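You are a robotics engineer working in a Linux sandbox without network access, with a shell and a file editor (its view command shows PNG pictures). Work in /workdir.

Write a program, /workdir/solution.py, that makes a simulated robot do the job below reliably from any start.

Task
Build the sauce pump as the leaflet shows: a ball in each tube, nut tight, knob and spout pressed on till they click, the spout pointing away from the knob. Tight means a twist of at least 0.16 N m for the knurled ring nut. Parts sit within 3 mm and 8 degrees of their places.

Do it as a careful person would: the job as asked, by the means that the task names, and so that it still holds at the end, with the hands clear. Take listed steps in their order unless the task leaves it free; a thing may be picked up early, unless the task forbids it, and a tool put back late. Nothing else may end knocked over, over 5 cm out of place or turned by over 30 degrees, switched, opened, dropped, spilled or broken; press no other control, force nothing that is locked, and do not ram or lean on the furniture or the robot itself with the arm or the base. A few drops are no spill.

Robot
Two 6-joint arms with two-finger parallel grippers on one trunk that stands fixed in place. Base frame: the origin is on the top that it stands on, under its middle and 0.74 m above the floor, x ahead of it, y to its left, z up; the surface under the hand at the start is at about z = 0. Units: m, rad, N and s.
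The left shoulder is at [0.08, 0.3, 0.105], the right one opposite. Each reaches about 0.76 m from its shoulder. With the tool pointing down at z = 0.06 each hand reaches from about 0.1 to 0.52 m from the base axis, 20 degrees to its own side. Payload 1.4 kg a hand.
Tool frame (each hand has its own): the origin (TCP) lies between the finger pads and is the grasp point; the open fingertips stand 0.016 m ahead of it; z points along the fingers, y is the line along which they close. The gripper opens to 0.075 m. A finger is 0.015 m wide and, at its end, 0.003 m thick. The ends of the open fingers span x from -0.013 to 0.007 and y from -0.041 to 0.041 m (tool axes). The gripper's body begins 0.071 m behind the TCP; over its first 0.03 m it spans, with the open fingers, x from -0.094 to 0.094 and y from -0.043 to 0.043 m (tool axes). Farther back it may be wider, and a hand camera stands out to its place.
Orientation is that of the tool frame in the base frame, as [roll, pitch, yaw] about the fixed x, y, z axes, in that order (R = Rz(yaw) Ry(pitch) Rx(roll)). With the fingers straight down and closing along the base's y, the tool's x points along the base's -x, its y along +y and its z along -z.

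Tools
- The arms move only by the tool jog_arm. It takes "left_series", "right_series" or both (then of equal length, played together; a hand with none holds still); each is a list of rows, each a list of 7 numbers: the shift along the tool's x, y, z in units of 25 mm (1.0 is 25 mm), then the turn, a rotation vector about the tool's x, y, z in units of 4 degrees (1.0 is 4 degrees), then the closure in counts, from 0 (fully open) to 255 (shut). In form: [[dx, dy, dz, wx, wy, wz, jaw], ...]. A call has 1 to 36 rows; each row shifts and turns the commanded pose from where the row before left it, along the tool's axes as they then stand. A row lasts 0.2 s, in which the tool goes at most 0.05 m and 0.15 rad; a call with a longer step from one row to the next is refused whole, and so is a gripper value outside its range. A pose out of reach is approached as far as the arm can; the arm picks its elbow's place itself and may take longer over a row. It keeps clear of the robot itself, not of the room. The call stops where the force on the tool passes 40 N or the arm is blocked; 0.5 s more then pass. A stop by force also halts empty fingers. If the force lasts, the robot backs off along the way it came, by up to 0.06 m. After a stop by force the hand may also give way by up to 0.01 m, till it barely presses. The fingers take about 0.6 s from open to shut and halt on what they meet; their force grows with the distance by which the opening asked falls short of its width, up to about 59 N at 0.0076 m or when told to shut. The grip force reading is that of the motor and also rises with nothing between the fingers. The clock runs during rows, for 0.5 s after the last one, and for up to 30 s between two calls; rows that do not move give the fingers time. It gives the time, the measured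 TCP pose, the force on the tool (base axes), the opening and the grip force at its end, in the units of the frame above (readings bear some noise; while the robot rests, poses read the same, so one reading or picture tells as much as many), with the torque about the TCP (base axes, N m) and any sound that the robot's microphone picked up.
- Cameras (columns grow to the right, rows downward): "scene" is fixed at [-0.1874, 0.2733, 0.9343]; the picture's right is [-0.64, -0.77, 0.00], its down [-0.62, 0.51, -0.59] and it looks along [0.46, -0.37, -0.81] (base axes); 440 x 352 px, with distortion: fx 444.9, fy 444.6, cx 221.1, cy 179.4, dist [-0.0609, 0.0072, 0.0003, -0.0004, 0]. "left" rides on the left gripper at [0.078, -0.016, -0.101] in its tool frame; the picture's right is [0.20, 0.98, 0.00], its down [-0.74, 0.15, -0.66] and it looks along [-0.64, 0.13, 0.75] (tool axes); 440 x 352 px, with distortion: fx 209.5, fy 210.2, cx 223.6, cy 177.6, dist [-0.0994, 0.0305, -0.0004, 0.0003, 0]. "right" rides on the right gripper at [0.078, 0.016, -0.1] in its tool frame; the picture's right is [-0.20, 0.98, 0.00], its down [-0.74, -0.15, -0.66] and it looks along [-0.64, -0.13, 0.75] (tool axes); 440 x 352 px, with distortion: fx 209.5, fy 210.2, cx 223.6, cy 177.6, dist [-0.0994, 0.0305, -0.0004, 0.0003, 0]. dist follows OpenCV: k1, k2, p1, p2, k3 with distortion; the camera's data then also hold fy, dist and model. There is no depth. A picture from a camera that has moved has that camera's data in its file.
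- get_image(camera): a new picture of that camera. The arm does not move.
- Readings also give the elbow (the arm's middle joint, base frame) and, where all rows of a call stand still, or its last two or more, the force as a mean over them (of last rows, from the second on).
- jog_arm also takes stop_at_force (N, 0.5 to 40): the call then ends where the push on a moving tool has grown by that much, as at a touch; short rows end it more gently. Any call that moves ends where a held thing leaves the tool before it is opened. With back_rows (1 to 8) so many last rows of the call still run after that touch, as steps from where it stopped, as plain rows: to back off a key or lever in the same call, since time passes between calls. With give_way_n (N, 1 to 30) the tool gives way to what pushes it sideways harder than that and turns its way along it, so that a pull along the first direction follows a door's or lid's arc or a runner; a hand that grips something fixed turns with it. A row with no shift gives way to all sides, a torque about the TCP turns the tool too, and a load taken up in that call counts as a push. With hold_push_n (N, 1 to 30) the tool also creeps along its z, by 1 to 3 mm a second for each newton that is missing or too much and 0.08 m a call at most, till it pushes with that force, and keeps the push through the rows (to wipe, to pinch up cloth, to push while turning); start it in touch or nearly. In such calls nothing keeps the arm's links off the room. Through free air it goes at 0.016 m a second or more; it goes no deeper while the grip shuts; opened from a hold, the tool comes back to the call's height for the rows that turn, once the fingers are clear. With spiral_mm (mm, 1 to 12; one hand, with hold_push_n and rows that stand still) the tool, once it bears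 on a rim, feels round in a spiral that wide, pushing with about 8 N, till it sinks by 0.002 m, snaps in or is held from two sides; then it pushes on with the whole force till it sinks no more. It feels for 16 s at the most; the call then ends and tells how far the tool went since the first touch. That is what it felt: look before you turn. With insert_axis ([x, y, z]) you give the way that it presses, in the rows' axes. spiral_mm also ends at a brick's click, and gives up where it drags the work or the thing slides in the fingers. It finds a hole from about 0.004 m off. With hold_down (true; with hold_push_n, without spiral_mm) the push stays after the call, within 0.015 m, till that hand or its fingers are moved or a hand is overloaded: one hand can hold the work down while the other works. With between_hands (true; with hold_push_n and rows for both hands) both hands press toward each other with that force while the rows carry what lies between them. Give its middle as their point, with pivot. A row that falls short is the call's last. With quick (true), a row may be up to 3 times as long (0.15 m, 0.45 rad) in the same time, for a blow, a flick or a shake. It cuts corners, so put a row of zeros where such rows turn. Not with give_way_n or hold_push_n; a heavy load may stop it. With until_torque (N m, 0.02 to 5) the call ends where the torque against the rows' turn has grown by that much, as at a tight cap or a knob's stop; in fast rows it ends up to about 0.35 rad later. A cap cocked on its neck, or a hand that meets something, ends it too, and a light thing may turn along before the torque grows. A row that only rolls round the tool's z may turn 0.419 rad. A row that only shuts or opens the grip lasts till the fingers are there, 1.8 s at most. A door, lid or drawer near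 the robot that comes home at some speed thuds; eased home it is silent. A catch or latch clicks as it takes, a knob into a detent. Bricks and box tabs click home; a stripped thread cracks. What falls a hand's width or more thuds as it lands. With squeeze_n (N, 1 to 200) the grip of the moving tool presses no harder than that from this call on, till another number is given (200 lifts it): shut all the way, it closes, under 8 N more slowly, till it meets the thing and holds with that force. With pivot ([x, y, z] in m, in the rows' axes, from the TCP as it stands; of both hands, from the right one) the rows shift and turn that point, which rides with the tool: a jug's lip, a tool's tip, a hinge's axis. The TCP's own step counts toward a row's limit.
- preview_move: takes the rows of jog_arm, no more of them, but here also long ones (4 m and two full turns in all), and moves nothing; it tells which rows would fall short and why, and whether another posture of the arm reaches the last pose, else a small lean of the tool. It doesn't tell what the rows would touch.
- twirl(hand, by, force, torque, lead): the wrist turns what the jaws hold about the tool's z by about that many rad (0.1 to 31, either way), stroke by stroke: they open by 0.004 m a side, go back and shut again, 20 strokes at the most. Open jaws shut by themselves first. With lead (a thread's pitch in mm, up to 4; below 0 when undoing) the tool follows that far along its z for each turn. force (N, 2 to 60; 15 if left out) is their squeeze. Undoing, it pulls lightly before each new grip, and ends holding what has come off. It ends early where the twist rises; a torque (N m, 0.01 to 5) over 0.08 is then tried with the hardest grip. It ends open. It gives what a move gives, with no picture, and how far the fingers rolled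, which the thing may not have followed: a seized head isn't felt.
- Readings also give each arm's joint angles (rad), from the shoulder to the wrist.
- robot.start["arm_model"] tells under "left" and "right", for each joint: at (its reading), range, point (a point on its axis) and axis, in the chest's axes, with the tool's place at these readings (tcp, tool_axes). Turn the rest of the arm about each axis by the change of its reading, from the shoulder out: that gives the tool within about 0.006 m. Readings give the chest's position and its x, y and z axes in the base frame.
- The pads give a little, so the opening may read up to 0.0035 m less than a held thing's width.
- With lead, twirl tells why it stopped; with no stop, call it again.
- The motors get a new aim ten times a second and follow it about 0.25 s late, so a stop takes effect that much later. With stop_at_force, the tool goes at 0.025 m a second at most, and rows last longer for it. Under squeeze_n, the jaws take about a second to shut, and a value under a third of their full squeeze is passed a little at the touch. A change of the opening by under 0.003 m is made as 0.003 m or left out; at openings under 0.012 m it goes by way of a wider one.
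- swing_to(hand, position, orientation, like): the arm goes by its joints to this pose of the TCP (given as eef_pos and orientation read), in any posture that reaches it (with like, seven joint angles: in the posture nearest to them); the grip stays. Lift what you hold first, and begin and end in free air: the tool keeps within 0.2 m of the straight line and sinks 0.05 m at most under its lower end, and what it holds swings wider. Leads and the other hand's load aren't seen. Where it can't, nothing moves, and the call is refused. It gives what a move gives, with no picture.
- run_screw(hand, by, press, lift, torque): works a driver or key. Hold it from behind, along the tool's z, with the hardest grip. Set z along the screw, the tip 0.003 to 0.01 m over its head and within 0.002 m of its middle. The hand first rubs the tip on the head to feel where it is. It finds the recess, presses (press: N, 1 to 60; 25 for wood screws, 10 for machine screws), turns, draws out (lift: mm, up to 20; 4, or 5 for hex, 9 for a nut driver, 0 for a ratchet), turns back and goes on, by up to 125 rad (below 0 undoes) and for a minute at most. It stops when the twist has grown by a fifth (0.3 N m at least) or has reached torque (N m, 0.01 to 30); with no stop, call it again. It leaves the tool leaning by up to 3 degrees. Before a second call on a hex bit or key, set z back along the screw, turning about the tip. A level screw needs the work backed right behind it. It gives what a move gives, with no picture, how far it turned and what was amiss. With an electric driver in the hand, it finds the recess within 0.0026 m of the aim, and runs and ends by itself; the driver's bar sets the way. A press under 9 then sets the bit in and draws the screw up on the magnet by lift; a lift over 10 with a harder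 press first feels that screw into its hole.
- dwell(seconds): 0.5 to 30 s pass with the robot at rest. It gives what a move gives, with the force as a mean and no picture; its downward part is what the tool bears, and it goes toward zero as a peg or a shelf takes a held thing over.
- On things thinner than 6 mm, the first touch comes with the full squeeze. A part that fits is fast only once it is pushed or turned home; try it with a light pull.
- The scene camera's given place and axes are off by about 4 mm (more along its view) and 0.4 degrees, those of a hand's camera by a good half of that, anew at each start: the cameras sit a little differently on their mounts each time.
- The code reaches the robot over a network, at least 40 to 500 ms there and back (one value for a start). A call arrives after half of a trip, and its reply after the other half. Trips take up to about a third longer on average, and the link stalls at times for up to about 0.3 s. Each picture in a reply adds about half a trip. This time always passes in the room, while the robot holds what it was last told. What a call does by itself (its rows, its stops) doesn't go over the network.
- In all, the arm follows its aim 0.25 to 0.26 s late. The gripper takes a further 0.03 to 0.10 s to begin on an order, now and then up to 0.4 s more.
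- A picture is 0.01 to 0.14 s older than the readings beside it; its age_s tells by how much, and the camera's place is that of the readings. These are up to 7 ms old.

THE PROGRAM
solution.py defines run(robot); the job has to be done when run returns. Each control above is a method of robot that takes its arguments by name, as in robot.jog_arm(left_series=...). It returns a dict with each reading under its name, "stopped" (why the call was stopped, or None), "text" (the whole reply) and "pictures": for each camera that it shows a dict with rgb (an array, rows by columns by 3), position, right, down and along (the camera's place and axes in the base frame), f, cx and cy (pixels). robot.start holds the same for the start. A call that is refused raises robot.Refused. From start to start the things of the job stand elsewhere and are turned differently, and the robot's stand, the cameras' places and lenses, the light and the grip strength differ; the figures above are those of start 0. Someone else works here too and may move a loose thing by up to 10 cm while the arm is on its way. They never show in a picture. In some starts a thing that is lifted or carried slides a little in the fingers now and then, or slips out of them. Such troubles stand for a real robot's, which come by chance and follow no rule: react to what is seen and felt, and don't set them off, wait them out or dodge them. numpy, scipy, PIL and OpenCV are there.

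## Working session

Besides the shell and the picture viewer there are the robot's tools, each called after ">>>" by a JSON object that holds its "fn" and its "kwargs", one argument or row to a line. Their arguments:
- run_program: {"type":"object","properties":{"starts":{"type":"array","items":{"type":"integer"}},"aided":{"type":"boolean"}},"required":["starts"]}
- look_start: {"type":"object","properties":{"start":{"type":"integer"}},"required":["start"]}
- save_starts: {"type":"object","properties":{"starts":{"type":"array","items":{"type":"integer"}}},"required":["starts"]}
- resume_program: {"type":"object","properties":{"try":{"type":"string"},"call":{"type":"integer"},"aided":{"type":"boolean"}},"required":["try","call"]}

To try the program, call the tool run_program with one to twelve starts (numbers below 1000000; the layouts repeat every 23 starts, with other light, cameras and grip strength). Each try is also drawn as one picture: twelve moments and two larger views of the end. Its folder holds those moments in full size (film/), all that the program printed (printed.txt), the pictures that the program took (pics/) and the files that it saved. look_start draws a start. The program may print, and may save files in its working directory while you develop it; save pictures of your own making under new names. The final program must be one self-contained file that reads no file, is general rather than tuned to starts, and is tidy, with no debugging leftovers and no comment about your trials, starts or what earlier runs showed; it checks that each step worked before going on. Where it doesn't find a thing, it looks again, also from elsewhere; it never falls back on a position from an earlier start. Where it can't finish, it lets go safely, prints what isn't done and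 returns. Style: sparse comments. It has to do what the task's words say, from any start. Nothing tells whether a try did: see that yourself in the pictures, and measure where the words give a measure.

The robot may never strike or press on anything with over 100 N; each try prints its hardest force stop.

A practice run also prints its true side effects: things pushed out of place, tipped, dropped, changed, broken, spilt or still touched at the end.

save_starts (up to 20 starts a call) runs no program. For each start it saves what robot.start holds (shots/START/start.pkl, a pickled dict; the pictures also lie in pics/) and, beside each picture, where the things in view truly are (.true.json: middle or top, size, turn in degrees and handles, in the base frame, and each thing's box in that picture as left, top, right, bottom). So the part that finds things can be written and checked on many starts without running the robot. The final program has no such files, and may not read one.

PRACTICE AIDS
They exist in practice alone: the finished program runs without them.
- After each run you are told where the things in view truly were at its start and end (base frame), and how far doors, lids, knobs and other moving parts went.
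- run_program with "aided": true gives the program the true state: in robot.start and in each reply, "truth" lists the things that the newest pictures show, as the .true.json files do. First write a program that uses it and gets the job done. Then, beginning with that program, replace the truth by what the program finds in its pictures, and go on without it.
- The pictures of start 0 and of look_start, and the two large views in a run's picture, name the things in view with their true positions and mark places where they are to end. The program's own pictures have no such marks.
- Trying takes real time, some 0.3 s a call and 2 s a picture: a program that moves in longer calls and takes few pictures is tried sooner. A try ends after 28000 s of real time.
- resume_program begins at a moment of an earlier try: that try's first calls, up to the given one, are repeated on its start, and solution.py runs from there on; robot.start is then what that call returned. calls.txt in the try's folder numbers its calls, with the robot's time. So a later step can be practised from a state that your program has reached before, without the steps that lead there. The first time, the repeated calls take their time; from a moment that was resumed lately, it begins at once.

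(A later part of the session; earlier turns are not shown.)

```bash
cd /workdir && cat src/90_job.py
```

```text
# ---------------------------------------------------------------- the job

ANY_WAY = about(2, all_round(24))
# Where the parts' feet come to rest, above that of the body.
BALL_SEAT, SPRING_SEAT, PLUNGER_SEAT, LID_SEAT = 0.016, 0.032, 0.082, CROCK_TOP - CROCK_FLOOR
NUT_START, NUT_SEAT, COLLAR_SEAT, KNOB_SEAT, SPOUT_SEAT = 0.123, 0.114, 0.138, 0.186, 0.113
ROD_TOP = PLUNGER_SEAT + 0.115


class Job(Hands):
    def one(self, kind):
        return self.all_of(kind)[0]

    def loose(self, kind):
        """The one of a kind that is in a hand, or else any that is not built in yet."""
        return max((t for t in self.all_of(kind) if t not in self.built), key=lambda t: t.hand is not None)

    def recover(self):
        """Gets the hands out of whatever they are in, and finds what is missing."""
        for arm in self.arms:
            thing = arm.held
            lost = thing is not None and not self.has_hold(arm)
            if lost:
                place = thing.where()[:3, 3]
                thing.hand = arm.held = None
                self.reset(thing, shift(*place[:2], -1), resting(0))
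            if arm.usable:
                arm.retrace()
            if lost:
                arm.jaw = 0.0
                self.look(arm)
                thing.missed_in = self.views[-1]
        for thing in sorted(self.things, key=lambda t: t.kind is not CROCK):
            if thing.missed_in and thing.kind in (BOARD, LEAFLET):
                thing.missed_in = None
            elif thing.missed_in:
                self.refind(thing)

    def refind(self, thing):
        if thing in self.built[1:]:
            thing.missed_in = None
            return self.unsettle()
        since = thing.missed_in
        with contextlib.suppress(Trouble):
            if thing.T[2, 3] > -0.5 and self.look_over(thing, thing.T):
                return
        riders, before = self.built[1:] if thing.kind is CROCK else [], thing.T
        self.things = [t for t in self.things if t not in riders]
        try:
            self.locate(thing, since, (thing.T[:3, 3], 0.13))
        finally:
            self.things += riders
        if thing.kind is CROCK:
            thing.T = thing.T @ about(2, np.pi * (before[:3, 0] @ thing.T[:3, 0] < 0))
            for rider in riders:
                rider.missed_in = None
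                self.reset(rider, thing.T @ inv(before) @ rider.T, resting(0.003, 0.03 * (not rider.kind.lathed)))

    def fit_in(self, thing, seat, spare):
        arm, index = self.bring(thing, seat)
        self.release(arm, thing.hold.width + spare)
        self.withdraw(arm)
        self.unsettle()
        return arm, index

    def build_in(self, thing, seat, drop=0.001, spare=0.012):
        """Puts a thing into its seat, where it is to sink by drop once it is let go, and sees that it has."""
        arm, index = self.fit_in(thing, seat, spare)
        T, turn = over(seat.poses()[index], -drop), 0.05 * (not thing.kind.lathed)
        self.reset(thing, T, [0.0015, 0.0015, 0.001, 0.01, 0.01, turn])
        verdicts = [self.look(arm, thing)]
        while not verdicts[-1] and len(verdicts) < 3:
            verdicts.append(self.look_over(thing, T))
        if not verdicts[-1]:
            self.loosen([thing], [0.002, 0.002, 0.008, 0.1, 0.1, 3 * turn], put(T, thing.kind.shape.middle))
            verdicts.append(self.observe(self.views[-1], [thing], sure=True).get(thing))
        off = gap(T, thing.T)
        if verdicts[-1]:
            thing.missed_in = None
        if thing.missed_in or abs(off[2]) > 0.004 or size(off[:2]) > 0.004 or lean(thing.T) > 0.1:
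            raise Trouble(f"the {thing.kind.name} is not in its place")
        self.built.append(thing)

    def on_body(self, x, z, entry, turns=ANY_WAY, **options):
        """A seat at x and z of the body, whose fit begins at the height entry."""
        return Seat(self.one(BODY), shift(x, 0, z) @ turns, entry - z, **options)

    def body(self):
        crock = self.one(CROCK)
        self.built = [crock]
        T = shift(z=CROCK_FLOOR) @ about(2, np.array([0, np.pi]))
        outward = (crock.T @ T)[:, :2, 0] @ unit(crock.T[:2, 3] - [0.06, -0.3])
        self.build_in(self.one(BODY), Seat(crock, T, 0.025, LID_SEAT, 0.5 * (1 - outward), tolerance=0.0012), 0)

    def peer(self, mouth):
        """Looks straight down into a tube."""
        options = []
        for arm in (each for each in self.arms if each.usable):
            cameras = self.outlooks(arm, mouth[None], 0.15, 0.2, 20000)[1]
            cameras[:, :3, 3] = mouth + np.outer(RANDOM.uniform(0.12, 0.2, len(cameras)), UP)
            uv = arm.first_view.lens(put(inv(cameras), mouth))
            cameras = cameras[(abs(uv - [220, 95]) < [160, 60]).all(1)]
            q = arm.solve(cameras @ inv(arm.eye()))
            q = q[leeway(q) > 0.05]
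            q = q[np.argsort(size((q - arm.q) * SWEEP))]
            i = self.first_clear(arm, q, 0.015)
            if i is not None:
                options.append((size((q[i] - arm.q) * SWEEP) + arm.parked, arm, q[i]))
        if options:
            _, arm, q = min(options, key=lambda option: option[0])
            self.park(self.other(arm))
            self.travel(arm, q, settle=True)
            self.look(arm)

    def drop_in(self, kind, x, z):
        thing = self.loose(kind)
        self.fit_in(thing, self.on_body(x, z, TUBE_TOP, tolerance=0.0013), 0.008)
        self.things.remove(thing)
        self.peer(put(self.one(BODY).T, np.array([x, 0, TUBE_TOP])))

    def first_ball(self):
        self.drop_in(BALL, BIG_TUBE, TUBE_TOP)

    def second_ball(self):
        self.drop_in(BALL, SMALL_TUBE, TUBE_TOP)

    def spring(self):
        self.drop_in(SPRING, BIG_TUBE, TUBE_TOP - 0.025)

    def plunger(self):
        self.build_in(self.one(PLUNGER), self.on_body(BIG_TUBE, PLUNGER_SEAT + 0.006, TUBE_TOP), 0.006)

    def lid(self):
        self.build_in(self.one(LID), self.on_body(0, LID_SEAT + 0.001, TUBE_TOP, np.eye(4)[None], clear=ROD_TOP - LID_SEAT))

    def nut(self):
        z = NUT_START + 0.004
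        seat = self.on_body(BIG_TUBE, z, ROD_TOP - 0.014, clear=ROD_TOP - z, guide=self.one(PLUNGER))
        self.build_in(self.one(NUT), seat, 0.004)

    def tighten(self):
        nut, body = self.one(NUT), self.one(BODY)

        def centre():
            return np.r_[put(body.T, np.array([BIG_TUBE, 0, TUBE_TOP]))[:2], nut.T[2, 3] + 0.025]

        for span in (90, 45):
            arm, G = self.round_grip(nut, centre(), 0.048, -np.radians(np.arange(0, span + 1, 7.5)))
            if arm:
                break
        else:
            raise Trouble("no hand can turn the nut")
        self.come_over(arm, nut, shift(*centre()) @ G[0] @ shift(z=-0.02), 0.062)
        for _ in range(1800 // span):
            self.touch_up(arm, nut, lambda: shift(*centre()) @ G[0], 0.0015)
            try:
                arm.set_jaw(0, 30)
                if abs(arm.width - 0.046) > 0.004:
                    raise Trouble("the fingers missed the nut")
                tight, done = self.stroke(arm, arm.solve(shift(*centre()) @ G))
            finally:
                arm.trail = []
                arm.set_jaw(0.062)
                self.unsettle()
                self.loosen([nut], [0, 0, 0.001, 0, 0, 0])
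            if tight:
                break
            arm.drive(arm.solve(shift(*centre()) @ G[done::-2]))
        self.withdraw(arm)
        self.sight(arm, nut)
        if not tight or nut.T[2, 3] - body.T[2, 3] > (NUT_START + NUT_SEAT) / 2:
            raise Trouble("the nut does not come down tight")

    def collar(self):
        z = COLLAR_SEAT + 0.013 * sum(t.kind is COLLAR for t in self.built)
        self.build_in(self.loose(COLLAR), self.on_body(BIG_TUBE, z + 0.003, ROD_TOP, guide=self.one(PLUNGER)), 0.003, 0.01)

    def hush(self):
        for arm in self.arms:
            arm.heard = ""

    def knob(self):
        self.hush()
        self.build_in(self.one(KNOB), self.on_body(BIG_TUBE, KNOB_SEAT + 0.001, ROD_TOP, guide=self.one(PLUNGER)))

    def spout(self):
        self.hush()
        turns = np.radians(np.arange(-130, 131, 10))
        seat = self.on_body(SMALL_TUBE, SPOUT_SEAT + 0.001, TUBE_TOP, about(2, turns), cost=0.3 * abs(turns))
        self.build_in(self.one(SPOUT), seat, spare=0.01)

    def push_home(self, thing):
        """Turns a thing that sits loosely on its post to the way the body points, if it has a way, and presses it on."""
        hold = thing.kind.holds[0]

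        def lack():
            return 0.0 if thing.kind.lathed else float(yaw(inv(thing.where()) @ self.one(BODY).T))

        def centre():
            return put(thing.T, hold.frame[:3, 3])

        for _ in range(8):
            if self.clicked() and abs(lack()) < 0.07:
                return
            for turn in lack() * np.array([1, 0.6, 0.3]):
                arm, G = self.round_grip(thing, centre(), hold.width, np.linspace(0, turn, int(abs(turn) / 0.15) + 2))
                if arm:
                    break
            else:
                raise Trouble(f"no hand can grip the {thing.kind.name} in its place")
            self.come_over(arm, thing, shift(*centre()) @ G[0] @ shift(z=-0.02), hold.width + 0.014)
            self.touch_up(arm, thing, lambda: shift(*centre()) @ G[0], 0.001)
            try:
                self.grip(arm, thing, inv(thing.T) @ shift(*centre()) @ G[0], hold)
                self.swivel(arm, turn)
                self.check_hold(arm)
                if abs(lack()) < 0.2:
                    self.swivel(arm, lack())
                    self.press(arm)
            finally:
                self.release(arm, hold.width + 0.014)
                self.withdraw(arm)
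            self.unsettle()
            self.sight(arm, thing)
        raise Trouble(f"the {thing.kind.name} does not click on as it should")

    def clear_hands(self):
        for arm in self.arms:
            if arm.held is not None:
                self.put_down(arm)
            self.park(arm)

    def steps(self):
        return [("finding the parts", self.survey), ("body in the crock", self.body),
                ("ball in the big tube", self.first_ball), ("ball in the small tube", self.second_ball),
                ("spring", self.spring), ("plunger", self.plunger), ("lid", self.lid), ("nut on", self.nut),
                ("nut tight", self.tighten), ("first collar", self.collar), ("second collar", self.collar),
                ("knob on", self.knob), ("knob clicked", lambda: self.push_home(self.one(KNOB))),
                ("spout on", self.spout), ("spout turned and clicked", lambda: self.push_home(self.one(SPOUT))),
                ("hands clear", self.clear_hands)]

    def attempt(self, step, times=6):
        """Tries a step till it works. Returns what went wrong last if it never does."""
        for _ in range(times):
            try:
                self.recover()
                return step()
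            except (Trouble, self.robot.Refused, ArithmeticError, LookupError, ValueError) as error:
                trouble = error
        return trouble


def run(robot):
    job = Job(robot)
    steps = job.steps()
    for k, (_, step) in enumerate(steps):
        trouble = job.attempt(step)
        if trouble:
            print(f"Stopped: {trouble}. Not done: {', '.join(name for name, _ in steps[k:-1]) or 'hands clear'}.")
            job.things = [thing for thing in job.things if not thing.missed_in or thing in job.built]
            job.attempt(job.clear_hands, 3)
            return
    print("The pump is built.")
```

```bash
cd /workdir && cat src/85_hands.py
```

```text
# ---------------------------------------------------------------- handling things

TIPS = np.array([[0.006, 0, 0.016], [-0.009, 0, 0.016], [-0.02, 0, 0]])
HOVER = 0.05
TIGHT = 0.38  # N m at the wrist; well over what is asked, since the reading is rough


class Seat:
    """Where a part is to go: poses in the frame of a base thing, each with a cost.

    It comes down from `clear` above them and meets a close fit at `entry`, round the top of `guide` if there is one.
    """

    def __init__(self, base, T, entry, clear=None, cost=0.0, guide=None, tolerance=0.0008):
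        self.tolerance = tolerance
        self.base, self.T, self.entry, self.clear, self.guide = base, T, entry, clear or entry, guide
        self.cost = cost + np.zeros(len(T))

    def poses(self):
        return self.T if self.base is None else self.base.T @ self.T


class Grasps:
    """Ways to grip a kind that rests at T: the tool's poses in its frame, the holds and the costs."""

    def __init__(self, kind, T, ground):
        rows = []
        for hold in kind.holds:
            frame = T @ hold.frame
            level = np.arctan2(-frame[2, 1], -frame[2, 0]) if abs(frame[2, 2]) < 0.97 and not hold.flat else 0.0
            a = grid(level + all_round(2 if hold.flat else 24), np.radians(np.arange(-150, 151, 5 if hold.flat else 7.5)))
            G = about(2, a[:, 0]) @ about(1, np.pi + a[:, 1]) @ shift(0.002)
            W = frame @ G
            down = np.maximum(-W[:, 2, 2], 0.1)
            depth = np.maximum((ground + 0.001 - put(W, TIPS)[..., 2].min(1)) / down, hold.deepest)
            depth = np.maximum(depth, (-hold.below - put(G, TIPS)[..., 2].min(1)) / np.maximum(-G[:, 2, 2], 0.3))
            swing = (np.cross(put(T, kind.shape.middle) - frame[:3, 3], UP) * W[:, :3, 1]).sum(1)
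            cost = hold.cost + 1.5 * (1 - down) + 4 * abs(W[:, 2, 1]) + 150 * kind.mass * abs(swing) + (depth / 0.012) ** 4
            good = (down > 0.45) & (abs(W[:, 2, 1]) < 0.55) & (depth < 0.0135)
            rows.append(((hold.frame @ G @ shift(z=-depth))[good], cost[good], np.full(good.sum(), hold)))
        self.T, self.cost, self.holds = (np.concatenate(part) for part in zip(*rows))


def strain(arm, poses, least=0.05):
    """A cost for the arm's taking all of these poses of the tool, and its joint readings at the first."""
    q = np.array([arm.solve(T, exact=False) for T in poses])
    room = leeway(q).min(0)
    cost = 0.06 / np.maximum(room, 0.01) + 0.5 * (q[0, ..., 4] - np.pi / 2) ** 2 + 0.4 * q[0, ..., 1].clip(0) ** 2
    return np.where(room > least, cost, np.inf), q


def over(T, height):
    return shift(z=height) @ T


class Hands(Scout):
    """Picks things up and puts them into their seats."""

    def __init__(self, robot):
        super().__init__(robot)
        self.built = []

    def pick_costs(self, arm, T, grasps, check=True):
        """The cost of each grasp of a thing at T, and the opening that it leaves room for."""
        W = T[..., None, :, :] @ grasps.T
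        cost, q = strain(arm, [W, W @ shift(z=-HOVER), over(W, 0.03)])
        cost, opening = cost + grasps.cost, np.zeros(cost.shape)
        if check:
            clearance, best = self.obstacles(arm, parked=True), np.full(len(cost), np.inf)
            widths = np.array([hold.width for hold in grasps.holds])
            for width, spare in grid(np.unique(widths), [0.02, 0.012, 0.007]):
                i = np.flatnonzero(np.isfinite(cost) & (widths == width) & (best > 0.3))
                if len(i):
                    exact = arm.solve(W[i])
                    room = clearance(exact, width + spare, tips=0.008)
                    room = np.minimum(room, clearance((exact + q[1, i]) / 2, width + spare, tips=0.008))
                    tight = np.where(room > 0.001, 0.004 / np.maximum(room, 1e-4) - 0.4, np.inf)
                    opening[i[tight < best[i]]] = width + spare
                    best[i] = np.minimum(best[i], tight)
            cost = cost + best
        return cost, opening

    def seat_costs(self, arm, seat, G, least=0.06):
        W = seat.poses()[:, None] @ G
        cost, q = strain(arm, [W, over(W, seat.clear + 0.012)], least)
        return cost + seat.cost[:, None] + 1.5 * (1 + W[..., 2, 2]), q

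    def best_place(self, arm, thing, seat, G, widths, cost, least=0.06):
        """The cheapest pair of a seat's pose and a grasp that leaves the hand clear: cost and both indices."""
        total, q = self.seat_costs(arm, seat, G, least)
        total, clearance, best = total + cost, self.obstacles(arm, [thing], parked=True), (np.inf, 0, 0)
        order = np.argsort(total.ravel())[:min(np.isfinite(total).sum(), 1500)]
        for first in range(0, len(order), 60):
            m, g = np.unravel_index(order[first:first + 60], total.shape)
            if total[m[0], g[0]] > best[0] - 0.1:
                break
            for width in np.unique(widths[g]):
                i, j = m[widths[g] == width], g[widths[g] == width]
                W = over(seat.poses()[i] @ G[j], 0.003)
                room = np.minimum(clearance(arm.solve(W), width + 0.008, tips=0.008), clearance(q[1, i, j], width))
                value = np.where(room > 0, total[i, j] + 0.002 / np.maximum(room, 0.001), np.inf)
                best = min(best, (value.min(), i[value.argmin()], j[value.argmin()]))
        return best

    def spare_places(self, thing):
        """Free places on the table for a thing to be gripped anew, in the rest that is nearest to how it lies."""
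        kind, T = thing.kind, thing.where() if thing.hand is None else thing.lay
        if T[2, 2] > 0.6 and kind is not SPOUT:
            T = np.eye(4)
        T = shift(*-put(T, kind.shape.middle)[:2], -put(T, kind.corners)[:, 2].min()) @ T
        spots = RANDOM.uniform([0.1, -0.55, 0], [0.5, 0.4, 0], (900, 3))
        M = pose(spots) @ about(2, RANDOM.uniform(0, 2 * np.pi, len(spots))) @ T
        taken = cKDTree(np.vstack([put(t.where(), t.kind.points)[:, :2] for t in self.things if t is not thing]
                                  + [circle(0.07, 0, x, y)[:, :2] for x, y in ((0, 0), (0.06, 0.3), (0.06, -0.3))]))
        P = put(M, kind.corners)
        room = taken.query(P[..., :2], distance_upper_bound=0.07)[0].clip(0, 0.07).min(1)
        room = np.minimum(room, taken.query(spots[:, :2])[0] - 0.7 * size(P - spots[:, None])[..., :2].min(1))
        good = np.flatnonzero((room > 0.02) & self.on_table(P).all(1) & (self.before_wall(spots) > 0.22))[:120]
        return Seat(None, M[good], 0, 0.02, 0.03 / room[good], tolerance=0.002), Grasps(kind, T, 0.0)

    def plan(self, thing, seat):
        """The next leg of the cheapest way into the seat: arm, grasp, hold, opening, seat and the index of its pose."""
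        if thing.hand is None:
            grasps = Grasps(thing.kind, thing.T, float(self.ground(put(thing.T, thing.kind.holds[0].frame[:3, 3]))))
            G, holds, least = grasps.T, grasps.holds, 0.06
            picks = {arm: self.pick_costs(arm, thing.T, grasps) for arm in self.arms if arm.usable}
        else:
            G, holds, least = inv(thing.T)[None], [thing.hold], 0.015
            picks = {thing.hand: (np.zeros(1), np.zeros(1))}
        widths = np.array([hold.width for hold in holds])

        def legs(to, extra):
            places = [(self.best_place(arm, thing, to, G, widths, cost, least), arm) for arm, (cost, _) in picks.items()]
            return [(cost + extra, arm, G[g], holds[g], picks[arm][1][g], to, m) for (cost, m, g), arm in places]

        options = legs(seat, 0)
        if min(option[0] for option in options) > (6 if thing.hand is None else 20):
            spare, again = self.spare_places(thing)
            onward = [self.pick_costs(arm, spare.T, again, False)[0] + self.seat_costs(arm, seat, again.T)[0].min(0)
                      for arm in self.arms if arm.usable]
            spare.cost += np.min(onward, (0, 2), initial=40)
            options += legs(spare, 0.5)
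        best = min(options, key=lambda option: option[0])
        if not np.isfinite(best[0]):
            raise Trouble(f"no hand can take the {thing.kind.name} to its place")
        return best[1:]

    def sight(self, arm, thing):
        """Makes sure that a thing is where it is thought to be, give or take a little."""
        if self.look(arm, thing):
            return True
        if thing.hand is None:
            self.loosen([thing], resting(0.004, 0 if thing.kind.lathed else 0.08))
        elif thing.kind is not BALL:
            self.loosen([thing], [0.005, 0, 0.005, 0.03, 0.2, 0.05], thing.contact)
        there = self.observe(self.views[-1], [thing], thing.hand is not None).get(thing)
        if there:
            thing.missed_in = None
        return there

    def watch(self, place):
        """Stops the work if a thing is missing that may now be in the way at this place."""
        for thing in self.things:
            if thing.missed_in and size((thing.T[:3, 3] - place)[:2]) < 0.25:
                raise Trouble(f"the {thing.kind.name} has moved")

    def pick(self, arm, thing, G, hold, opening):
        self.come_over(arm, thing, thing.T @ G @ shift(z=-HOVER), opening)
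        self.touch_up(arm, thing, lambda: thing.T @ G @ shift(z=-0.022), 0.002)
        self.touch_up(arm, thing, lambda: thing.T @ G, 0.0013)
        self.grip(arm, thing, G, hold)
        arm.trail = []
        arm.drive(arm.line(over(arm.frames(arm.goal)[3], 0.03), 0.008))
        arm.trail = []
        self.check_hold(arm)

    def touch_up(self, arm, thing, goal, tolerance):
        """Goes to a pose near the thing, till a look from there agrees."""
        for _ in range(3):
            arm.reach(goal(), tolerance)
            if thing.hand is None:
                self.look(arm, thing)
                thing.missed_in = None
            else:
                self.check_hold(arm)
            self.watch(arm.tool()[:3, 3])
            if size(gap(arm.tool(), goal())[:3]) < 1.4 * tolerance:
                break

    def grip(self, arm, thing, G, hold):
        tool = arm.tool()
        arm.set_jaw(0, thing.kind.squeeze)
        if abs(arm.width - hold.width + 0.0015) > 0.004:
            self.release(arm, hold.width + 0.02)
            thing.missed_in = self.views[-1]
            raise Trouble(f"the fingers missed the {thing.kind.name}")
        meant = inv(G) @ hold.frame
        T = nudge(meant, gap(meant, inv(tool) @ thing.T @ hold.frame) * [1, 0, 1, 0, 1, 0]) @ inv(hold.frame)
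        thing.lay, thing.hand, thing.hold, thing.contact, arm.held = thing.T, arm, hold, meant[:3, 3], thing
        droop = 0.01 + 0.3 * thing.kind.mass
        spans = [0.0012, 0.0003, 0.0012] + [0 if thing.kind is BALL else turn for turn in (droop, droop + 0.02, droop)]
        self.reset(thing, T, spans, thing.contact)

    def has_hold(self, arm):
        return arm.width > max(arm.held.hold.width - 0.007, 0.0006)

    def check_hold(self, arm):
        if not self.has_hold(arm):
            raise Trouble(f"the {arm.held.kind.name} has slipped out")
        self.sight(arm, arm.held)

    def release(self, arm, opening):
        thing = arm.held
        if thing is not None:
            T, thing.hand, arm.held = thing.where(), None, None
            self.reset(thing, T, np.repeat([0.002, 0.03 * (thing.kind is not BALL)], 3))
            arm.bias = arm.bias / 2
        arm.set_jaw(opening)

    def withdraw(self, arm, far=HOVER):
        """Backs the open hand off along its fingers, as far as the arm can."""
        start = arm.frames(arm.goal)[3]
        path = arm.solve(start @ shift(z=-np.arange(0.01, far + 0.005, 0.01)))
        path = path[np.cumprod(leeway(path) > 0) > 0]
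        if len(path):
            arm.drive(path)
        arm.trail = []

    def aligned(self, arm, seat, index, height):
        """The tool's pose that has the held thing so high over its seat."""
        thing, T = arm.held, seat.poses()[index]
        if seat.guide is not None:
            top = put(seat.guide.T, 2 * seat.guide.kind.shape.middle)
            T = shift(*(top - T[:3, 3])[:2] * np.clip(height / seat.entry, 0, 1)) @ T
        return over(T, height) @ inv(thing.T)

    def lower(self, arm, seat, index):
        """Brings the held thing over its seat, feels it into the fit and lets it down."""
        self.park(self.other(arm))
        self.travel(arm, arm.solve(self.aligned(arm, seat, index, seat.clear + 0.012)))
        self.check_hold(arm)
        self.watch(seat.poses()[index][:3, 3])
        if seat.clear > seat.entry + 0.01:
            self.touch_up(arm, arm.held, lambda: self.aligned(arm, seat, index, seat.clear + 0.006), 0.002)
        deep = min(0.007, seat.entry)
        for _ in range(3):
            self.touch_up(arm, arm.held, lambda: self.aligned(arm, seat, index, seat.entry + 0.005), seat.tolerance)
            if not deep or self.sink(arm, seat, index, seat.entry - deep, 0.003):
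                break
            arm.drive(arm.line(self.aligned(arm, seat, index, seat.entry + 0.008), 0.005))
            self.unsettle()
        else:
            raise Trouble(f"the {arm.held.kind.name} does not go in")
        if not self.sink(arm, seat, index, 0, 0.006):
            self.unsettle()
            raise Trouble(f"the {arm.held.kind.name} sticks")

    def height(self, arm, seat, index):
        return arm.held.where()[2, 3] - seat.poses()[index][2, 3]

    def sink(self, arm, seat, index, to, slack):
        """Lets the held thing down to a height over its seat, circling with a light push where it catches."""
        for radius in (0.0015, 0.0025, 0.0035, None):
            left = self.height(arm, seat, index)
            while left > to + 0.001:
                heights = np.linspace(left, max(to, left - 0.016), 7)[1:]
                arm.drive(arm.solve(np.array([self.aligned(arm, seat, index, h) for h in heights])), shake=1.5)
                left = self.height(arm, seat, index)
                if heights[-1] == to or left > heights[-1] + 0.007:
                    break
            if left < to + slack:
                return True
            if radius and seat.entry:
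                a = np.linspace(0, 3 * np.pi, 16)
                ring = shift(*(radius * np.sin(np.linspace(0.5, np.pi, 16)) ** 0.5 * [np.cos(a), np.sin(a)]))
                path = arm.solve(ring @ self.aligned(arm, seat, index, left - 0.002))
                arm.drive(path, arm.effort(path, -2 * UP, arm.held.T[:3, 3]), shake=1.5)
        return False

    def unsettle(self):
        """Allows for the crock having been pushed a little, with all that is in it."""
        self.loosen(self.built, [0.001, 0.001, 0, 0, 0, 0.015])
        for thing in self.built[1:]:
            self.loosen([thing], [0.0004, 0.0004, 0.0002, 0.004, 0.004, 0.006 * (not thing.kind.lathed)])

    def bring(self, thing, seat):
        """Takes a thing to its seat, by way of the table if it needs another grip, and keeps hold of it there."""
        for _ in range(8):
            arm, G, hold, opening, to, index = self.plan(thing, seat)
            if thing.hand is None:
                self.pick(arm, thing, G, hold, opening)
                continue
            self.lower(arm, to, index)
            if to is seat:
                return arm, index
            self.leave(arm)
            self.watch(thing.T[:3, 3])
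        raise Trouble(f"the {thing.kind.name} does not come into a good grip")

    def put_down(self, arm):
        thing = arm.held
        spare = self.spare_places(thing)[0]
        cost, index, _ = self.best_place(arm, thing, spare, inv(thing.T)[None], np.array([thing.hold.width]), 0, 0.015)
        if not np.isfinite(cost):
            raise Trouble(f"there is no room for the {thing.kind.name}")
        self.lower(arm, spare, index)
        self.leave(arm)

    def leave(self, arm):
        """Lets go of a thing that has been set on the table."""
        thing = arm.held
        self.release(arm, thing.hold.width + 0.02)
        self.withdraw(arm)
        self.rest(thing, thing.T, 0.003)
        if not self.sight(arm, thing):
            thing.missed_in = self.views[-1]

    def round_grip(self, thing, centre, width, turns):
        """The best arm, and its tool's poses about a point, to grip an upright thing and turn it through these angles."""
        a = grid(all_round(48), np.radians(np.arange(-60, 61, 6)))
        G = about(2, a[:, :1] + turns) @ about(1, np.pi + a[:, 1:]) @ shift(0.002)
        W, options = shift(*centre) @ G, []
        for arm in (each for each in self.arms if each.usable):
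            with_it, without = (self.obstacles(arm, skip, parked=True) for skip in ([], [thing]))
            cost, q = strain(arm, [W, W @ shift(z=-0.02)])
            smooth = (abs(np.diff(q[0], axis=1)) < 0.5).all((1, 2))
            cost = np.where(smooth, cost.mean(1) + 3 * abs(a[:, 1]), np.inf)
            i = np.argsort(cost)[:min(np.isfinite(cost).sum(), 400)]
            if len(i):
                room = np.minimum(*(with_it(arm.solve(T), width + 0.014) for T in (W[i, 0], W[i, 0] @ shift(z=-0.02))))
                for k in i[room > 0.001][:40]:
                    room = without(arm.solve(W[k]), width + 0.014).min()
                    if room > 0.001:
                        options.append((cost[k] + 0.002 / room, arm, G[k]))
        return min(options, key=lambda option: option[0], default=(0, None, None))[1:]

    def come_over(self, arm, thing, T, opening):
        self.park(self.other(arm))
        arm.jaw, planned = 255 * (1 - opening / OPEN), thing.T
        self.travel(arm, arm.solve(T))
        there = self.sight(arm, thing)
        if there is False or not (there or thing in self.built):
            thing.missed_in = self.views[-1]
        self.watch(planned[:3, 3])
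        if size(gap(planned, thing.T)[:3]) > 0.008:
            raise Trouble(f"the {thing.kind.name} is not quite where it was")

    def swivel(self, arm, angle):
        """Turns the held thing about its upright axis."""
        axis, turns = shift(*arm.held.where()[:3, 3]), np.linspace(0, angle, int(abs(angle) / 0.07) + 2)[1:]
        path = arm.solve(axis @ about(2, turns) @ inv(axis) @ arm.frames(arm.goal)[3])
        if (leeway(path) < -0.02).any():
            raise Trouble(f"the {arm.name} arm does not reach")
        arm.drive(path, shake=1.0)

    def stroke(self, arm, path):
        """Turns along the path, pressing lightly. Tells whether the twist has twice been high, and how far it got."""
        lead, done, twists = arm.effort(path, -5 * UP, np.zeros(3)), 0, [0.0, 0.0]
        while done < len(path) - 1 and min(twists[-2:]) <= TIGHT:
            part = slice(done + 1, done + (2 if twists[-1] > 0.18 else 4))
            arm.drive(path[part], lead[part])
            done += len(path[part])
            twists.append(STIFFNESS[5] * (-arm.side * (arm.aim - lead[done] - arm.q)[5] - FRICTION[5]))
        arm.drive(arm.q)
        return min(twists[-2:]) > TIGHT, done

    def clicked(self):
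        return any(sound in arm.heard for arm in self.arms for sound in ("snap", "click"))

    def press(self, arm):
        """Pushes the held thing straight down, ever harder, till it clicks."""
        start, point, force = arm.frames(arm.goal)[3], arm.held.T[:3, 3], 0
        while force < 38 and not self.clicked():
            force += 3
            path = arm.solve(over(start, np.full(4, put(arm.tool(), point)[2] - put(start, point)[2])))
            arm.drive(path, arm.effort(path, -force * UP, point), shake=1.0)
        path = np.linspace(arm.goal, arm.solve(over(start, -0.002)), 6)
        arm.drive(path, arm.effort(path, np.outer(np.linspace(-force, 0, 6), UP), point))
```

```bash
cd /workdir && cat src/80_find.py
```

```text
# ---------------------------------------------------------------- finding things

CELLS = grid(np.arange(-0.1, 0.95, 0.02), np.arange(-0.9, 0.9, 0.02), [0])
PROP = Shape([block((-215, -96, 0), (215, 110, 5)), block((-215, 50, 255), (215, 60, 265))], step=10)
FIXTURES = [(Shape([skin], step=8), np.eye(4)) for skin in (
    lathe([(72, 0), (72, 20)]), lathe([(34, 0), (34, 300)], -20),
    *(block((20, y - 104, 0), (100, y + 104, 14)) for y in (-300, 300)),
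    *(lathe([(45, 0), (45, 120)], 60, y) for y in (-300, 300)))]


def tint(view, table, colour):
    """How well each pixel has the colour, judged against the table's."""
    if colour == "steel":
        return view.matte / np.float32(255)
    red, light, blue = np.moveaxis(chroma(cv2.GaussianBlur(view.rgb, (0, 0), 0.8)) - table, -1, 0)

    def near(r, b):
        return np.exp(-((red - r) ** 2 + (blue - b) ** 2) / 0.009)

    if colour == "red":
        return np.clip((red - 0.5) / 0.3, 0, 1)
    return near(*TAN) if colour == "tan" else near(0.11, 0.15) * np.clip((light + 0.2) / 0.3, 0, 1)


class Clues:
    """The edges and colours of a view that no known thing explains."""

    def __init__(self, view, kind, things, table):
        self.view, self.kind = view, kind
        taken, back = np.uint8(~view.free), inv(view.T)
        known = [(t.kind.shape, t.where()) for t in things if t.kind is not BOARD or kind is CROCK]
        for shape, T in view.others + FIXTURES + known + [(PROP, t.T) for t in things if t.kind is LEAFLET]:
            view.cover(taken, put(back @ T, shape.P), 3)
        rims = np.zeros_like(taken)
        for T in (t.T for t in things if t.kind is BOARD):
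            uv = view.project(put(T, BOARD.shape.P[view.visible_edges(BOARD.shape, T, [])]))
            for spot in np.round(uv[view.sees(uv)]).astype(int).tolist():
                cv2.circle(rims, spot, 2, 1, -1)
        self.open = np.float32(taken == 0)
        self.tint = np.float32(tint(view, table, kind.colour) * self.open)
        self.field = np.float32(view.edge_field(kind.shape.layer) * (self.open * (rims == 0))[..., None])

    def spots(self, heights):
        """Points at some of these heights that lie on the edges of coloured patches."""
        weights = (size(self.field) ** 2 * cv2.dilate(self.tint, np.ones((3, 3))) ** 2).ravel().astype(float) + 1e-12
        heights = heights[:int(5 * weights.sum()) + 1]
        pixel = RANDOM.choice(len(weights), len(heights), p=weights / weights.sum())
        rays = self.view.rays(np.c_[pixel % self.open.shape[1], pixel // self.open.shape[1]])
        far = (heights - self.view.T[2, 3]) / rays[:, 2]
        return (self.view.T[:3, 3] + rays * far[:, None])[(far > 0) & (far < 0.45 + 4 * self.kind.shape.radius)]

    def vote(self, P):
        uv = self.view.project(P)
        return pick(cv2.dilate(self.tint, np.ones((3, 3))) - 0.4 * self.open, uv)[:, 0] * self.view.sees(uv)

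    def worth(self, T):
        """How much the view can tell of the kind at the poses T."""
        middle = put(inv(self.view.T) @ T, self.kind.shape.middle)
        inside = (abs(self.view.lens(middle) - [220, 125]) < [220, 125] + 200 * self.kind.shape.radius / size(middle)[:, None])
        return inside.all(1) * np.minimum((0.27 + 2 * self.kind.shape.radius) / size(middle), 1.15) ** 2

    def rate(self, T, blur, points=48):
        """Over the samples of each pose: the share that shows, and the sums of edge and of colour found."""
        kind, M = self.kind, inv(self.view.T) @ T
        directions, index = np.unique(((inv(M)[:, :3, 3] - kind.shape.middle) @ DIRECTIONS.T).argmax(1), return_inverse=True)
        samples = np.array([kind.aspect(d)[:, :points] for d in directions])[index]
        edge, ahead, face, halo = np.moveaxis(self.view.lens(put(np.float32(M)[:, None], samples)), 1, 0)
        along = size(ahead - edge)
        along /= along.sum(1, keepdims=True) + 1e-9
        field = cv2.GaussianBlur(self.field, (0, 0), blur) * max(blur, 1.3)
        found = np.clip(-(pick(field, edge) * doubled(unit(ahead - edge))).sum(2), -0.5, 1)
        shown = pick(self.open, edge)[..., 0] * along
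        smooth = cv2.GaussianBlur(self.tint - 0.5 * self.open, (0, 0), blur / 2)
        colour = (pick(smooth, face) - 0.6 * (pick(smooth, halo) + 0.5 * pick(self.open, halo))).mean((1, 2))
        return shown.sum(1), (found * along).sum(1), colour


def merit(clues, T, blur, points=48):
    total, weight = np.zeros(len(T)), np.full(len(T), 0.5)
    for clue in clues:
        worth = clue.worth(T)
        i = np.flatnonzero(worth > 0.15)
        if len(i):
            shown, edge, colour = clue.rate(T[i], blur, points)
            total[i] += worth[i] * (edge - 0.25 * shown + 0.9 * colour)
            weight[i] += worth[i] * shown
    return total / np.sqrt(weight * (weight + 2))


def distinct(T, score, keep, apart, each):
    """The best poses, with at most so many of them in any one cell."""
    order = np.argsort(-score)[:40 * keep]
    cell = np.round(T[order, :2, 3] / apart) @ [1, 1000]
    rank = np.tril(cell[:, None] == cell).sum(1)
    return order[rank <= each][:keep]


class Scout(Room):
    """Looks for the things."""

    def __init__(self, robot):
        super().__init__(robot)
        self.views, self.table, self.rim = [], {}, None

    def on_table(self, P):
        far = np.min([size(P[..., :2] - [0.06, 0.3 * arm.side]) for arm in self.arms], 0)
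        inside = (P[..., :2] @ self.rim[:, :2].T + self.rim[:, 2]).max(-1) < -0.01
        for leaflet in self.all_of(LEAFLET):
            inside &= (self.before_wall(P) > 0.175) | (abs((P - leaflet.T[:3, 3]) @ leaflet.T[:3, 0]) > 0.24)
        return inside & (far > 0.08) & (size(P[..., :2]) > 0.075) & (P[..., 0] > 0.02) & (self.before_wall(P) > 0.08)

    def note_table(self):
        """Learns the table's colour in each camera, and from that how far the table goes."""
        middle = (abs(CELLS[:, :2] - [0.3, 0]) < [0.2, 0.45]).all(1)
        seen = [(v, v.sees(v.project(CELLS)) & (size(CELLS - v.T[:3, 3]) < 0.9), chroma(pick(v.rgb, v.project(CELLS))))
                for v in self.views]
        for arm in {v.arm for v in self.views}:
            self.table[arm] = np.median(np.vstack([c[ok & middle] for v, ok, c in seen if v.arm is arm]), 0)
        votes = sum(ok * np.where(size((c - self.table[v.arm])[:, ::2]) < 0.07, 1, -1) for v, ok, c in seen)
        top = cv2.morphologyEx(np.uint8(votes > 0).reshape(len(np.unique(CELLS[:, 0])), -1), cv2.MORPH_OPEN, np.ones((3, 3)))
        self.rim = ConvexHull(CELLS[(top.ravel() > 0) | middle, :2]).equations

    def part_from_ground(self, views):
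        for board in self.all_of(BOARD):
            for view in views:
                view.part_from_ground(self.table[view.arm], board.T)

    def hunt(self, kind, views, skip, near, count, finest):
        """The likeliest poses of a kind in the views, best first, each with its merit."""
        known = [t for t in self.things if t is not skip]
        clues = [Clues(view, kind, known, self.table[view.arm]) for view in views]
        boards = [t.T for t in known if t.kind is BOARD]
        taken = cKDTree(np.vstack([POLE[:1, :2]] + [put(t.where(), t.kind.points)[:, :2] for t in known if t.kind is not BOARD]))
        odds = np.array([0.5] + [0.5 / (len(kind.rests) - 1)] * (len(kind.rests) - 1) if len(kind.rests) > 1 else [1])

        def grounded(T, lift):
            near_board = sum((abs(put(inv(B), put(T, kind.shape.middle))[:, :2]) < [0.135, 0.08]).all(1) for B in boards)
            lift = np.clip(lift, 0, 0.016 * near_board * (kind.shape.radius < 0.07))
            T[:, 2, 3] += lift - put(T, kind.corners)[..., 2].min(1) * (kind is not LEAFLET) - T[:, 2, 3] * (kind is LEAFLET)
            return T, lift

        def allowed(T):
            middle = put(T, kind.shape.middle)
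            for crock in (t.T for t in known if t.kind is CROCK):
                middle[(abs(put(inv(crock), middle)[:, :2]) < [0.072, 0.047]).all(1)] = 0
            for board in boards * (kind is BALL):
                middle[(size(put(inv(board), middle)[:, None, :2] * 1000 - PEGS[:, :2]) < PEGS[:, 2] + 4).any(1)] = 0
            good = self.on_table(middle) & (taken.query(middle[:, :2], distance_upper_bound=0.01)[0] > 0.0055)
            return good & (near is None or size(middle[:, :2] - near[0][:2]) < near[1])

        rest = RANDOM.choice(len(odds), count, p=odds)
        T = about(2, RANDOM.uniform(0, 2 * np.pi, count)) @ kind.rests[rest]
        T = nudge(T, RANDOM.normal(size=(count, 6)) * kind.wobble[rest, None] * [0, 0, 0, 1, 1, 0])
        T[:, 2, 3] = -put(T, kind.corners)[..., 2].min(1)
        P = put(T, RANDOM.choice(kind.shape.P, (count, 1)))[:, 0]
        spots = np.vstack([clue.spots(P[:, 2] + 0.01 * RANDOM.integers(2, size=count) * bool(boards)) for clue in clues])
        spots = spots[self.on_table(spots) & (near is None or size(spots[:, :2] - near[0][:2]) < near[1] + kind.shape.radius)]
        votes = np.maximum(sum(clue.vote(spots) for clue in clues), 0) ** 2 if len(spots) else np.zeros(1)
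        if not votes.any():
            return []
        spots, order = RANDOM.choice(spots, count, p=votes / votes.sum()), np.argsort(P[:, 2])
        i = order[np.searchsorted(P[order, 2], spots[:, 2] - RANDOM.uniform(0, 0.01, count)).clip(0, count - 1)]
        i = np.where(RANDOM.random(count) < 0.3, np.arange(count), i)
        (T, lift), rest = grounded(shift(*(spots - P[i])[:, :2].T) @ T[i], RANDOM.choice([0, 0.01], count)), rest[i]
        coarsest = float(np.clip(kind.shape.radius * 70, 1.3, 7))
        for stage, keep in enumerate((150, 80, 50, 30, 20, 5)):
            blur = coarsest * (finest / coarsest) ** (stage / 5)
            score = merit(clues, T, blur, 24 if stage == 0 else 48) - 10 * ~allowed(T)
            best = distinct(T, score, keep, 0.03, max(keep // 6, 1))
            if keep == 5:
                return [(score[i], T[i], kind.wobble[rest[i]]) for i in best]
            i = np.r_[best, RANDOM.choice(best, 1000)]
            step = RANDOM.normal(size=(len(i), 6)) * blur * 0.0016 * RANDOM.uniform(0.3, 1, (len(i), 1))
            step[:len(best)] = 0
            step[:, 3:] /= kind.shape.radius * 0.7
            step[:, 3:5] *= kind.wobble[rest[i], None] > 0
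            centre = shift(*kind.shape.middle)
            (T, lift), rest = grounded(nudge(T[i] @ centre, step) @ inv(centre), lift[i] + step[:, 2]), rest[i]

    def confirm(self, kind, T, wobble, views, skip=None, spread=0.0):
        """Fits a pose that the hunt gave. Returns the share of the outline found, its length, and the fitted pose."""
        others = [(t.kind.shape, t.where()) for t in self.things if t is not skip]
        hull = put(T, kind.hull)
        views = sorted(views, key=lambda v: -v.sees(v.project(hull)).mean() / size(hull.mean(0) - v.T[:3, 3]) ** 2)[:5]
        turn = 0.003 / kind.shape.radius
        spans = np.r_[[0.003 + spread / 4] * 3, [turn * (wobble > 0) + 0.001 + spread] * 2, turn + spread]
        own = doubt(T, spans, hull.mean(0))
        camera = [doubt(T, np.repeat([0.0007, 0.002], 3), v.T[:3, 3]) for v in views]
        S = np.kron(np.ones((len(views),) * 2), own) + block_diag(*camera)
        x, _, _, support, length, _ = fit([(v, kind.shape, T, others) for v in views], S)
        return support @ length / (length.sum() + 1e-9), length.sum(), nudge(T, length @ x / (length.sum() + 1e-9))

    def best_guess(self, kind, views, skip=None, near=None, spread=0.0, count=8000):
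        """Merit, share of the outline found, pose and wobble of the best find."""
        finds = [(0.0, 0.0, None, 0.0)]
        for score, T, wobble in self.hunt(kind, views, skip, near, count, 3 if spread else 1.2)[:3]:
            support, length, fitted = self.confirm(kind, T, wobble, views, skip, spread)
            if score > 0.02 and length > 30:
                finds.append((score, support, T if spread else fitted, wobble))
        return max(finds, key=lambda find: find[0] + find[1])

    def rest(self, thing, T, across):
        """Takes a thing to lie on the table or the board, at about T."""
        kind = thing.kind
        if kind.lathed and kind.flips and T[2, 2] < 0:
            T = T @ about(0, np.pi) @ shift(z=-2 * kind.shape.middle[2])
        turn = 0.0 if kind.lathed else across / kind.shape.radius
        if lean(T) < 0.12:
            T = shift(T[0, 3], T[1, 3], 0.01 * (T[2, 3] > 0.005)) @ about(2, yaw(T))
            spans = resting(across, turn) if kind.shape.radius > 0.035 else [across, across, 0.001, 0.01, 0.01, 0]
            self.reset(thing, T, spans)
        else:
            self.reset(thing, T, np.repeat([across, across / kind.shape.radius], 3), put(T, kind.shape.middle))

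    def look(self, arm, focus=None):
        """Takes a picture and measures all that shows in it. Tells whether the thing in focus is there."""
        view = self.photograph(arm)
        self.part_from_ground([view])
        if arm.held is not None:
            self.loosen([arm.held], [0.0003, 0.0001, 0.0003, 0.005, 0.01, 0.005], np.zeros(3))
        apart = [t for t in self.things if t is focus or t.hand is not None]
        seen = self.observe(view, [t for t in self.things if t not in apart])
        for thing in apart:
            seen.update(self.observe(view, [thing]))
        for thing, there in seen.items():
            thing.missed_in = None if there or thing.hand else thing.missed_in or view
        self.views = self.views[-39:] + [view]
        return seen.get(focus)

    def coverage(self, view, cameras, cells):
        """How well cameras like that of the view, at these poses, show the cells."""
        Q, eye = put(inv(cameras), cells), cameras[..., None, :3, 3]
        good = view.sees(view.lens(Q)) * np.minimum(0.27 / np.maximum(Q[..., 2], 0.01), 1) ** 2
        for crock in self.all_of(CROCK):
            for z in (0.03, 0.07, CROCK_TOP):
                P = put(inv(crock.T), cells + (eye - cells) * z / eye[..., 2:])
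                good = good * ((abs(P[..., :2]) > [0.08, 0.055]).any(-1) | (cells[:, 2] > 0.1))
        return good * np.minimum(unit(eye - cells)[..., 2] / 0.75, 1) ** 2

    def look_at(self, cells, need, near=0.24, far=0.4, arms=None, focus=None):
        """Moves to where the cells show best, as weighted by their need, and looks."""
        options = []
        for arm in arms or [a for a in self.arms if a.usable]:
            q, cameras = self.outlooks(arm, cells[RANDOM.choice(len(cells), 300, p=need / need.sum())], near, far, 8000)
            high = np.flatnonzero(arm.frames(q)[3][:, 2, 3] > TALLEST + 0.04)[:300]
            gain = self.coverage(arm.first_view, cameras[high], cells) @ need
            gain *= 1 if arm.held is None else 0.01 / max(arm.held.kind.shape.radius, 0.02)
            gain *= (1 if arm.parked else 1.3) / (1 + 0.4 * size((q[high] - arm.q) * SWEEP))
            order = np.argsort(-gain)
            i = self.first_clear(arm, q[high[order]], 0.02, TALLEST)
            if i is not None:
                options.append((gain[order[i]], arm, q[high[order[i]]]))
        if not options:
            raise Trouble("no camera gets a view")
        _, arm, q = max(options, key=lambda option: option[0])
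        self.park(self.other(arm))
        self.travel(arm, q)
        return self.look(arm, focus)

    def look_over(self, thing, T):
        """Looks from a new side at the place of a thing at T."""
        corners, radius = put(T, thing.kind.corners), thing.kind.shape.radius
        return self.look_at(corners, np.ones(len(corners)), 0.2 + radius, 0.3 + radius, focus=thing)

    def explore(self, views, near=None, arms=None):
        """Looks at what the views have shown least of."""
        cells = CELLS[self.on_table(CELLS) & (self.before_wall(CELLS) > 0.15)]
        reach = np.min([size(cells[:, :2] - [0.06, 0.3 * a.side]) for a in arms or self.arms], 0)
        need = np.where((reach < 0.58) & (abs(cells[:, 1] + 0.12) < 0.54) & (cells[:, 0] > 0.07), 1, 0.05)
        if near is not None:
            need = np.exp(-(size(cells[:, :2] - near[0][:2]) / near[1]) ** 2)
        for view in views:
            need = need * (1 - 0.6 * self.coverage(view, view.T, cells))
        most = np.argsort(-need)[:600]
        self.look_at(cells[most], need[most] + 1e-9, arms=arms)

    def locate(self, thing, since, near=None, tries=12):
        """Finds a loose thing in the views from the given one on, with more of them till it is sure."""
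        kind, eyed = thing.kind, []
        for attempt in range(tries):
            views = self.views[self.views.index(since) if since in self.views else 0:]
            score, support, T, _ = self.best_guess(kind, views, thing, near, count=5000 if kind.lathed else 10000)
            sureness = score + support - kind.least
            looks = sum(T is not None and size(put(T, kind.shape.middle) - P) < 0.008 for P in eyed)
            if support > kind.least + 0.03 and sureness > (0.42, 0.33, 0.25)[min(looks, 2)] + 0.15 * (kind is BALL):
                self.rest(thing, T, 0.003)
                thing.missed_in = None
                if kind is LID:
                    self.turn_about(thing, views)
                return
            with contextlib.suppress(Trouble):
                if sureness > 0.1 and looks < 3 and attempt % 4 < 3:
                    eyed.append(put(T, kind.shape.middle))
                    self.look_over(thing, T)
                else:
                    self.explore(views, near)
            if near is not None and attempt > 2:
                near = near[0], near[1] * 1.3
        raise Trouble(f"the {kind.name} is not to be found")

    def landmark(self, kind, views):
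        """Finds a large thing in a single view, for which the arm need not be calibrated."""
        def amount(view):
            below = view.rays(grid(np.arange(2, ROWS, 5), np.arange(2, 440, 5))[:, ::-1])[:, 2] < -0.3
            return Clues(view, kind, self.things, self.table[view.arm]).tint[2::5, 2::5].ravel() @ below

        finds = [self.best_guess(kind, [view], spread=0.04, count=5000) for view in sorted(views, key=amount)[-7:]]
        finds = [(score * support ** 2, T) for score, support, T, _ in finds if score > 0.1 and support > 0.45]
        if finds:
            weights, T = (np.array(part) for part in zip(*finds))
            apart = size(T[:, None, :2, 3] - T[:, :2, 3]) + 0.2 * abs(np.sin(yaw(T)[:, None] - yaw(T)))
            self.add(kind, T[(np.exp(-(apart / 0.05) ** 2) @ weights).argmax()], resting(0.025, 0.08))
        return bool(finds)

    def agreement(self, thing, T, views):
        """How many pixels of the outline the views would confirm if the thing lay at T, less those they would not."""
        others, total = [(t.kind.shape, t.where()) for t in self.things if t is not thing], 0.0
        for view in views:
            _, offset, weight, length = view.evidence(thing.kind.shape, T, view.visible_edges(thing.kind.shape, T, others), 2)
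            total += weight @ np.exp(-(offset / 1.5) ** 2) - 0.2 * length
        return total

    def turn_about(self, thing, views):
        """Settles which way round a nearly symmetric thing lies. Tells whether it had to be turned."""
        turned = thing.T @ about(2, np.pi)
        wrong = self.agreement(thing, turned, views) > self.agreement(thing, thing.T, views)
        if wrong:
            thing.T = turned
        return wrong

    def look_round(self, arm):
        for heading, tilt in ((0, 0.8), (0.6, 0.8), (1.1, 0.6)):
            q = self.stance(arm, heading, tilt)
            if self.first_clear(arm, q[None], 0.02, TALLEST) is not None:
                with contextlib.suppress(Trouble):
                    self.travel(arm, q)
                    self.views.append(self.photograph(arm))
                    if arm.first_view is None:
                        arm.first_view, arm.usable = self.views[-1], True
                        self.sight_fingers(arm.first_view)
        self.note_table()

    def survey(self):
        left, right = self.arms
        self.look_round(left)
        self.landmark(LEAFLET, self.views)
        self.park(left)
        self.look_round(right)
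        for arm, count in ((right, 8), (left, 4)):
            for _ in range(count * arm.usable):
                with contextlib.suppress(Trouble):
                    self.explore(self.views, arms=[arm])
        self.note_table()
        self.chart()

    def chart(self):
        for kind in (BOARD, LEAFLET):
            if not self.all_of(kind) and not self.landmark(kind, self.views):
                raise Trouble(f"the {kind.name} is not to be found")
        self.calibrate(self.views)
        self.part_from_ground(self.views)
        for kind in (CROCK, KNOB, LID):
            score, support, T, _ = self.best_guess(kind, self.views)
            if score > 0.3 and support > kind.least:
                self.rest(self.add(kind, T, resting(0)), T, 0.003)
        for _ in range(2):
            self.calibrate(self.views)
            if not any([self.turn_about(t, self.views) for t in self.things if t.kind in (BOARD, LID)]):
                break
        self.note_table()
        self.part_from_ground(self.views)
        self.things = self.things[:2]
        for kind in (CROCK, KNOB, LID, BODY, PLUNGER, NUT, COLLAR, COLLAR, SPOUT, SPRING, BALL, BALL):
            self.locate(self.add(kind, shift(z=-1), resting(0)), None)
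            if kind in (LID, NUT):
                self.review(self.views)
```

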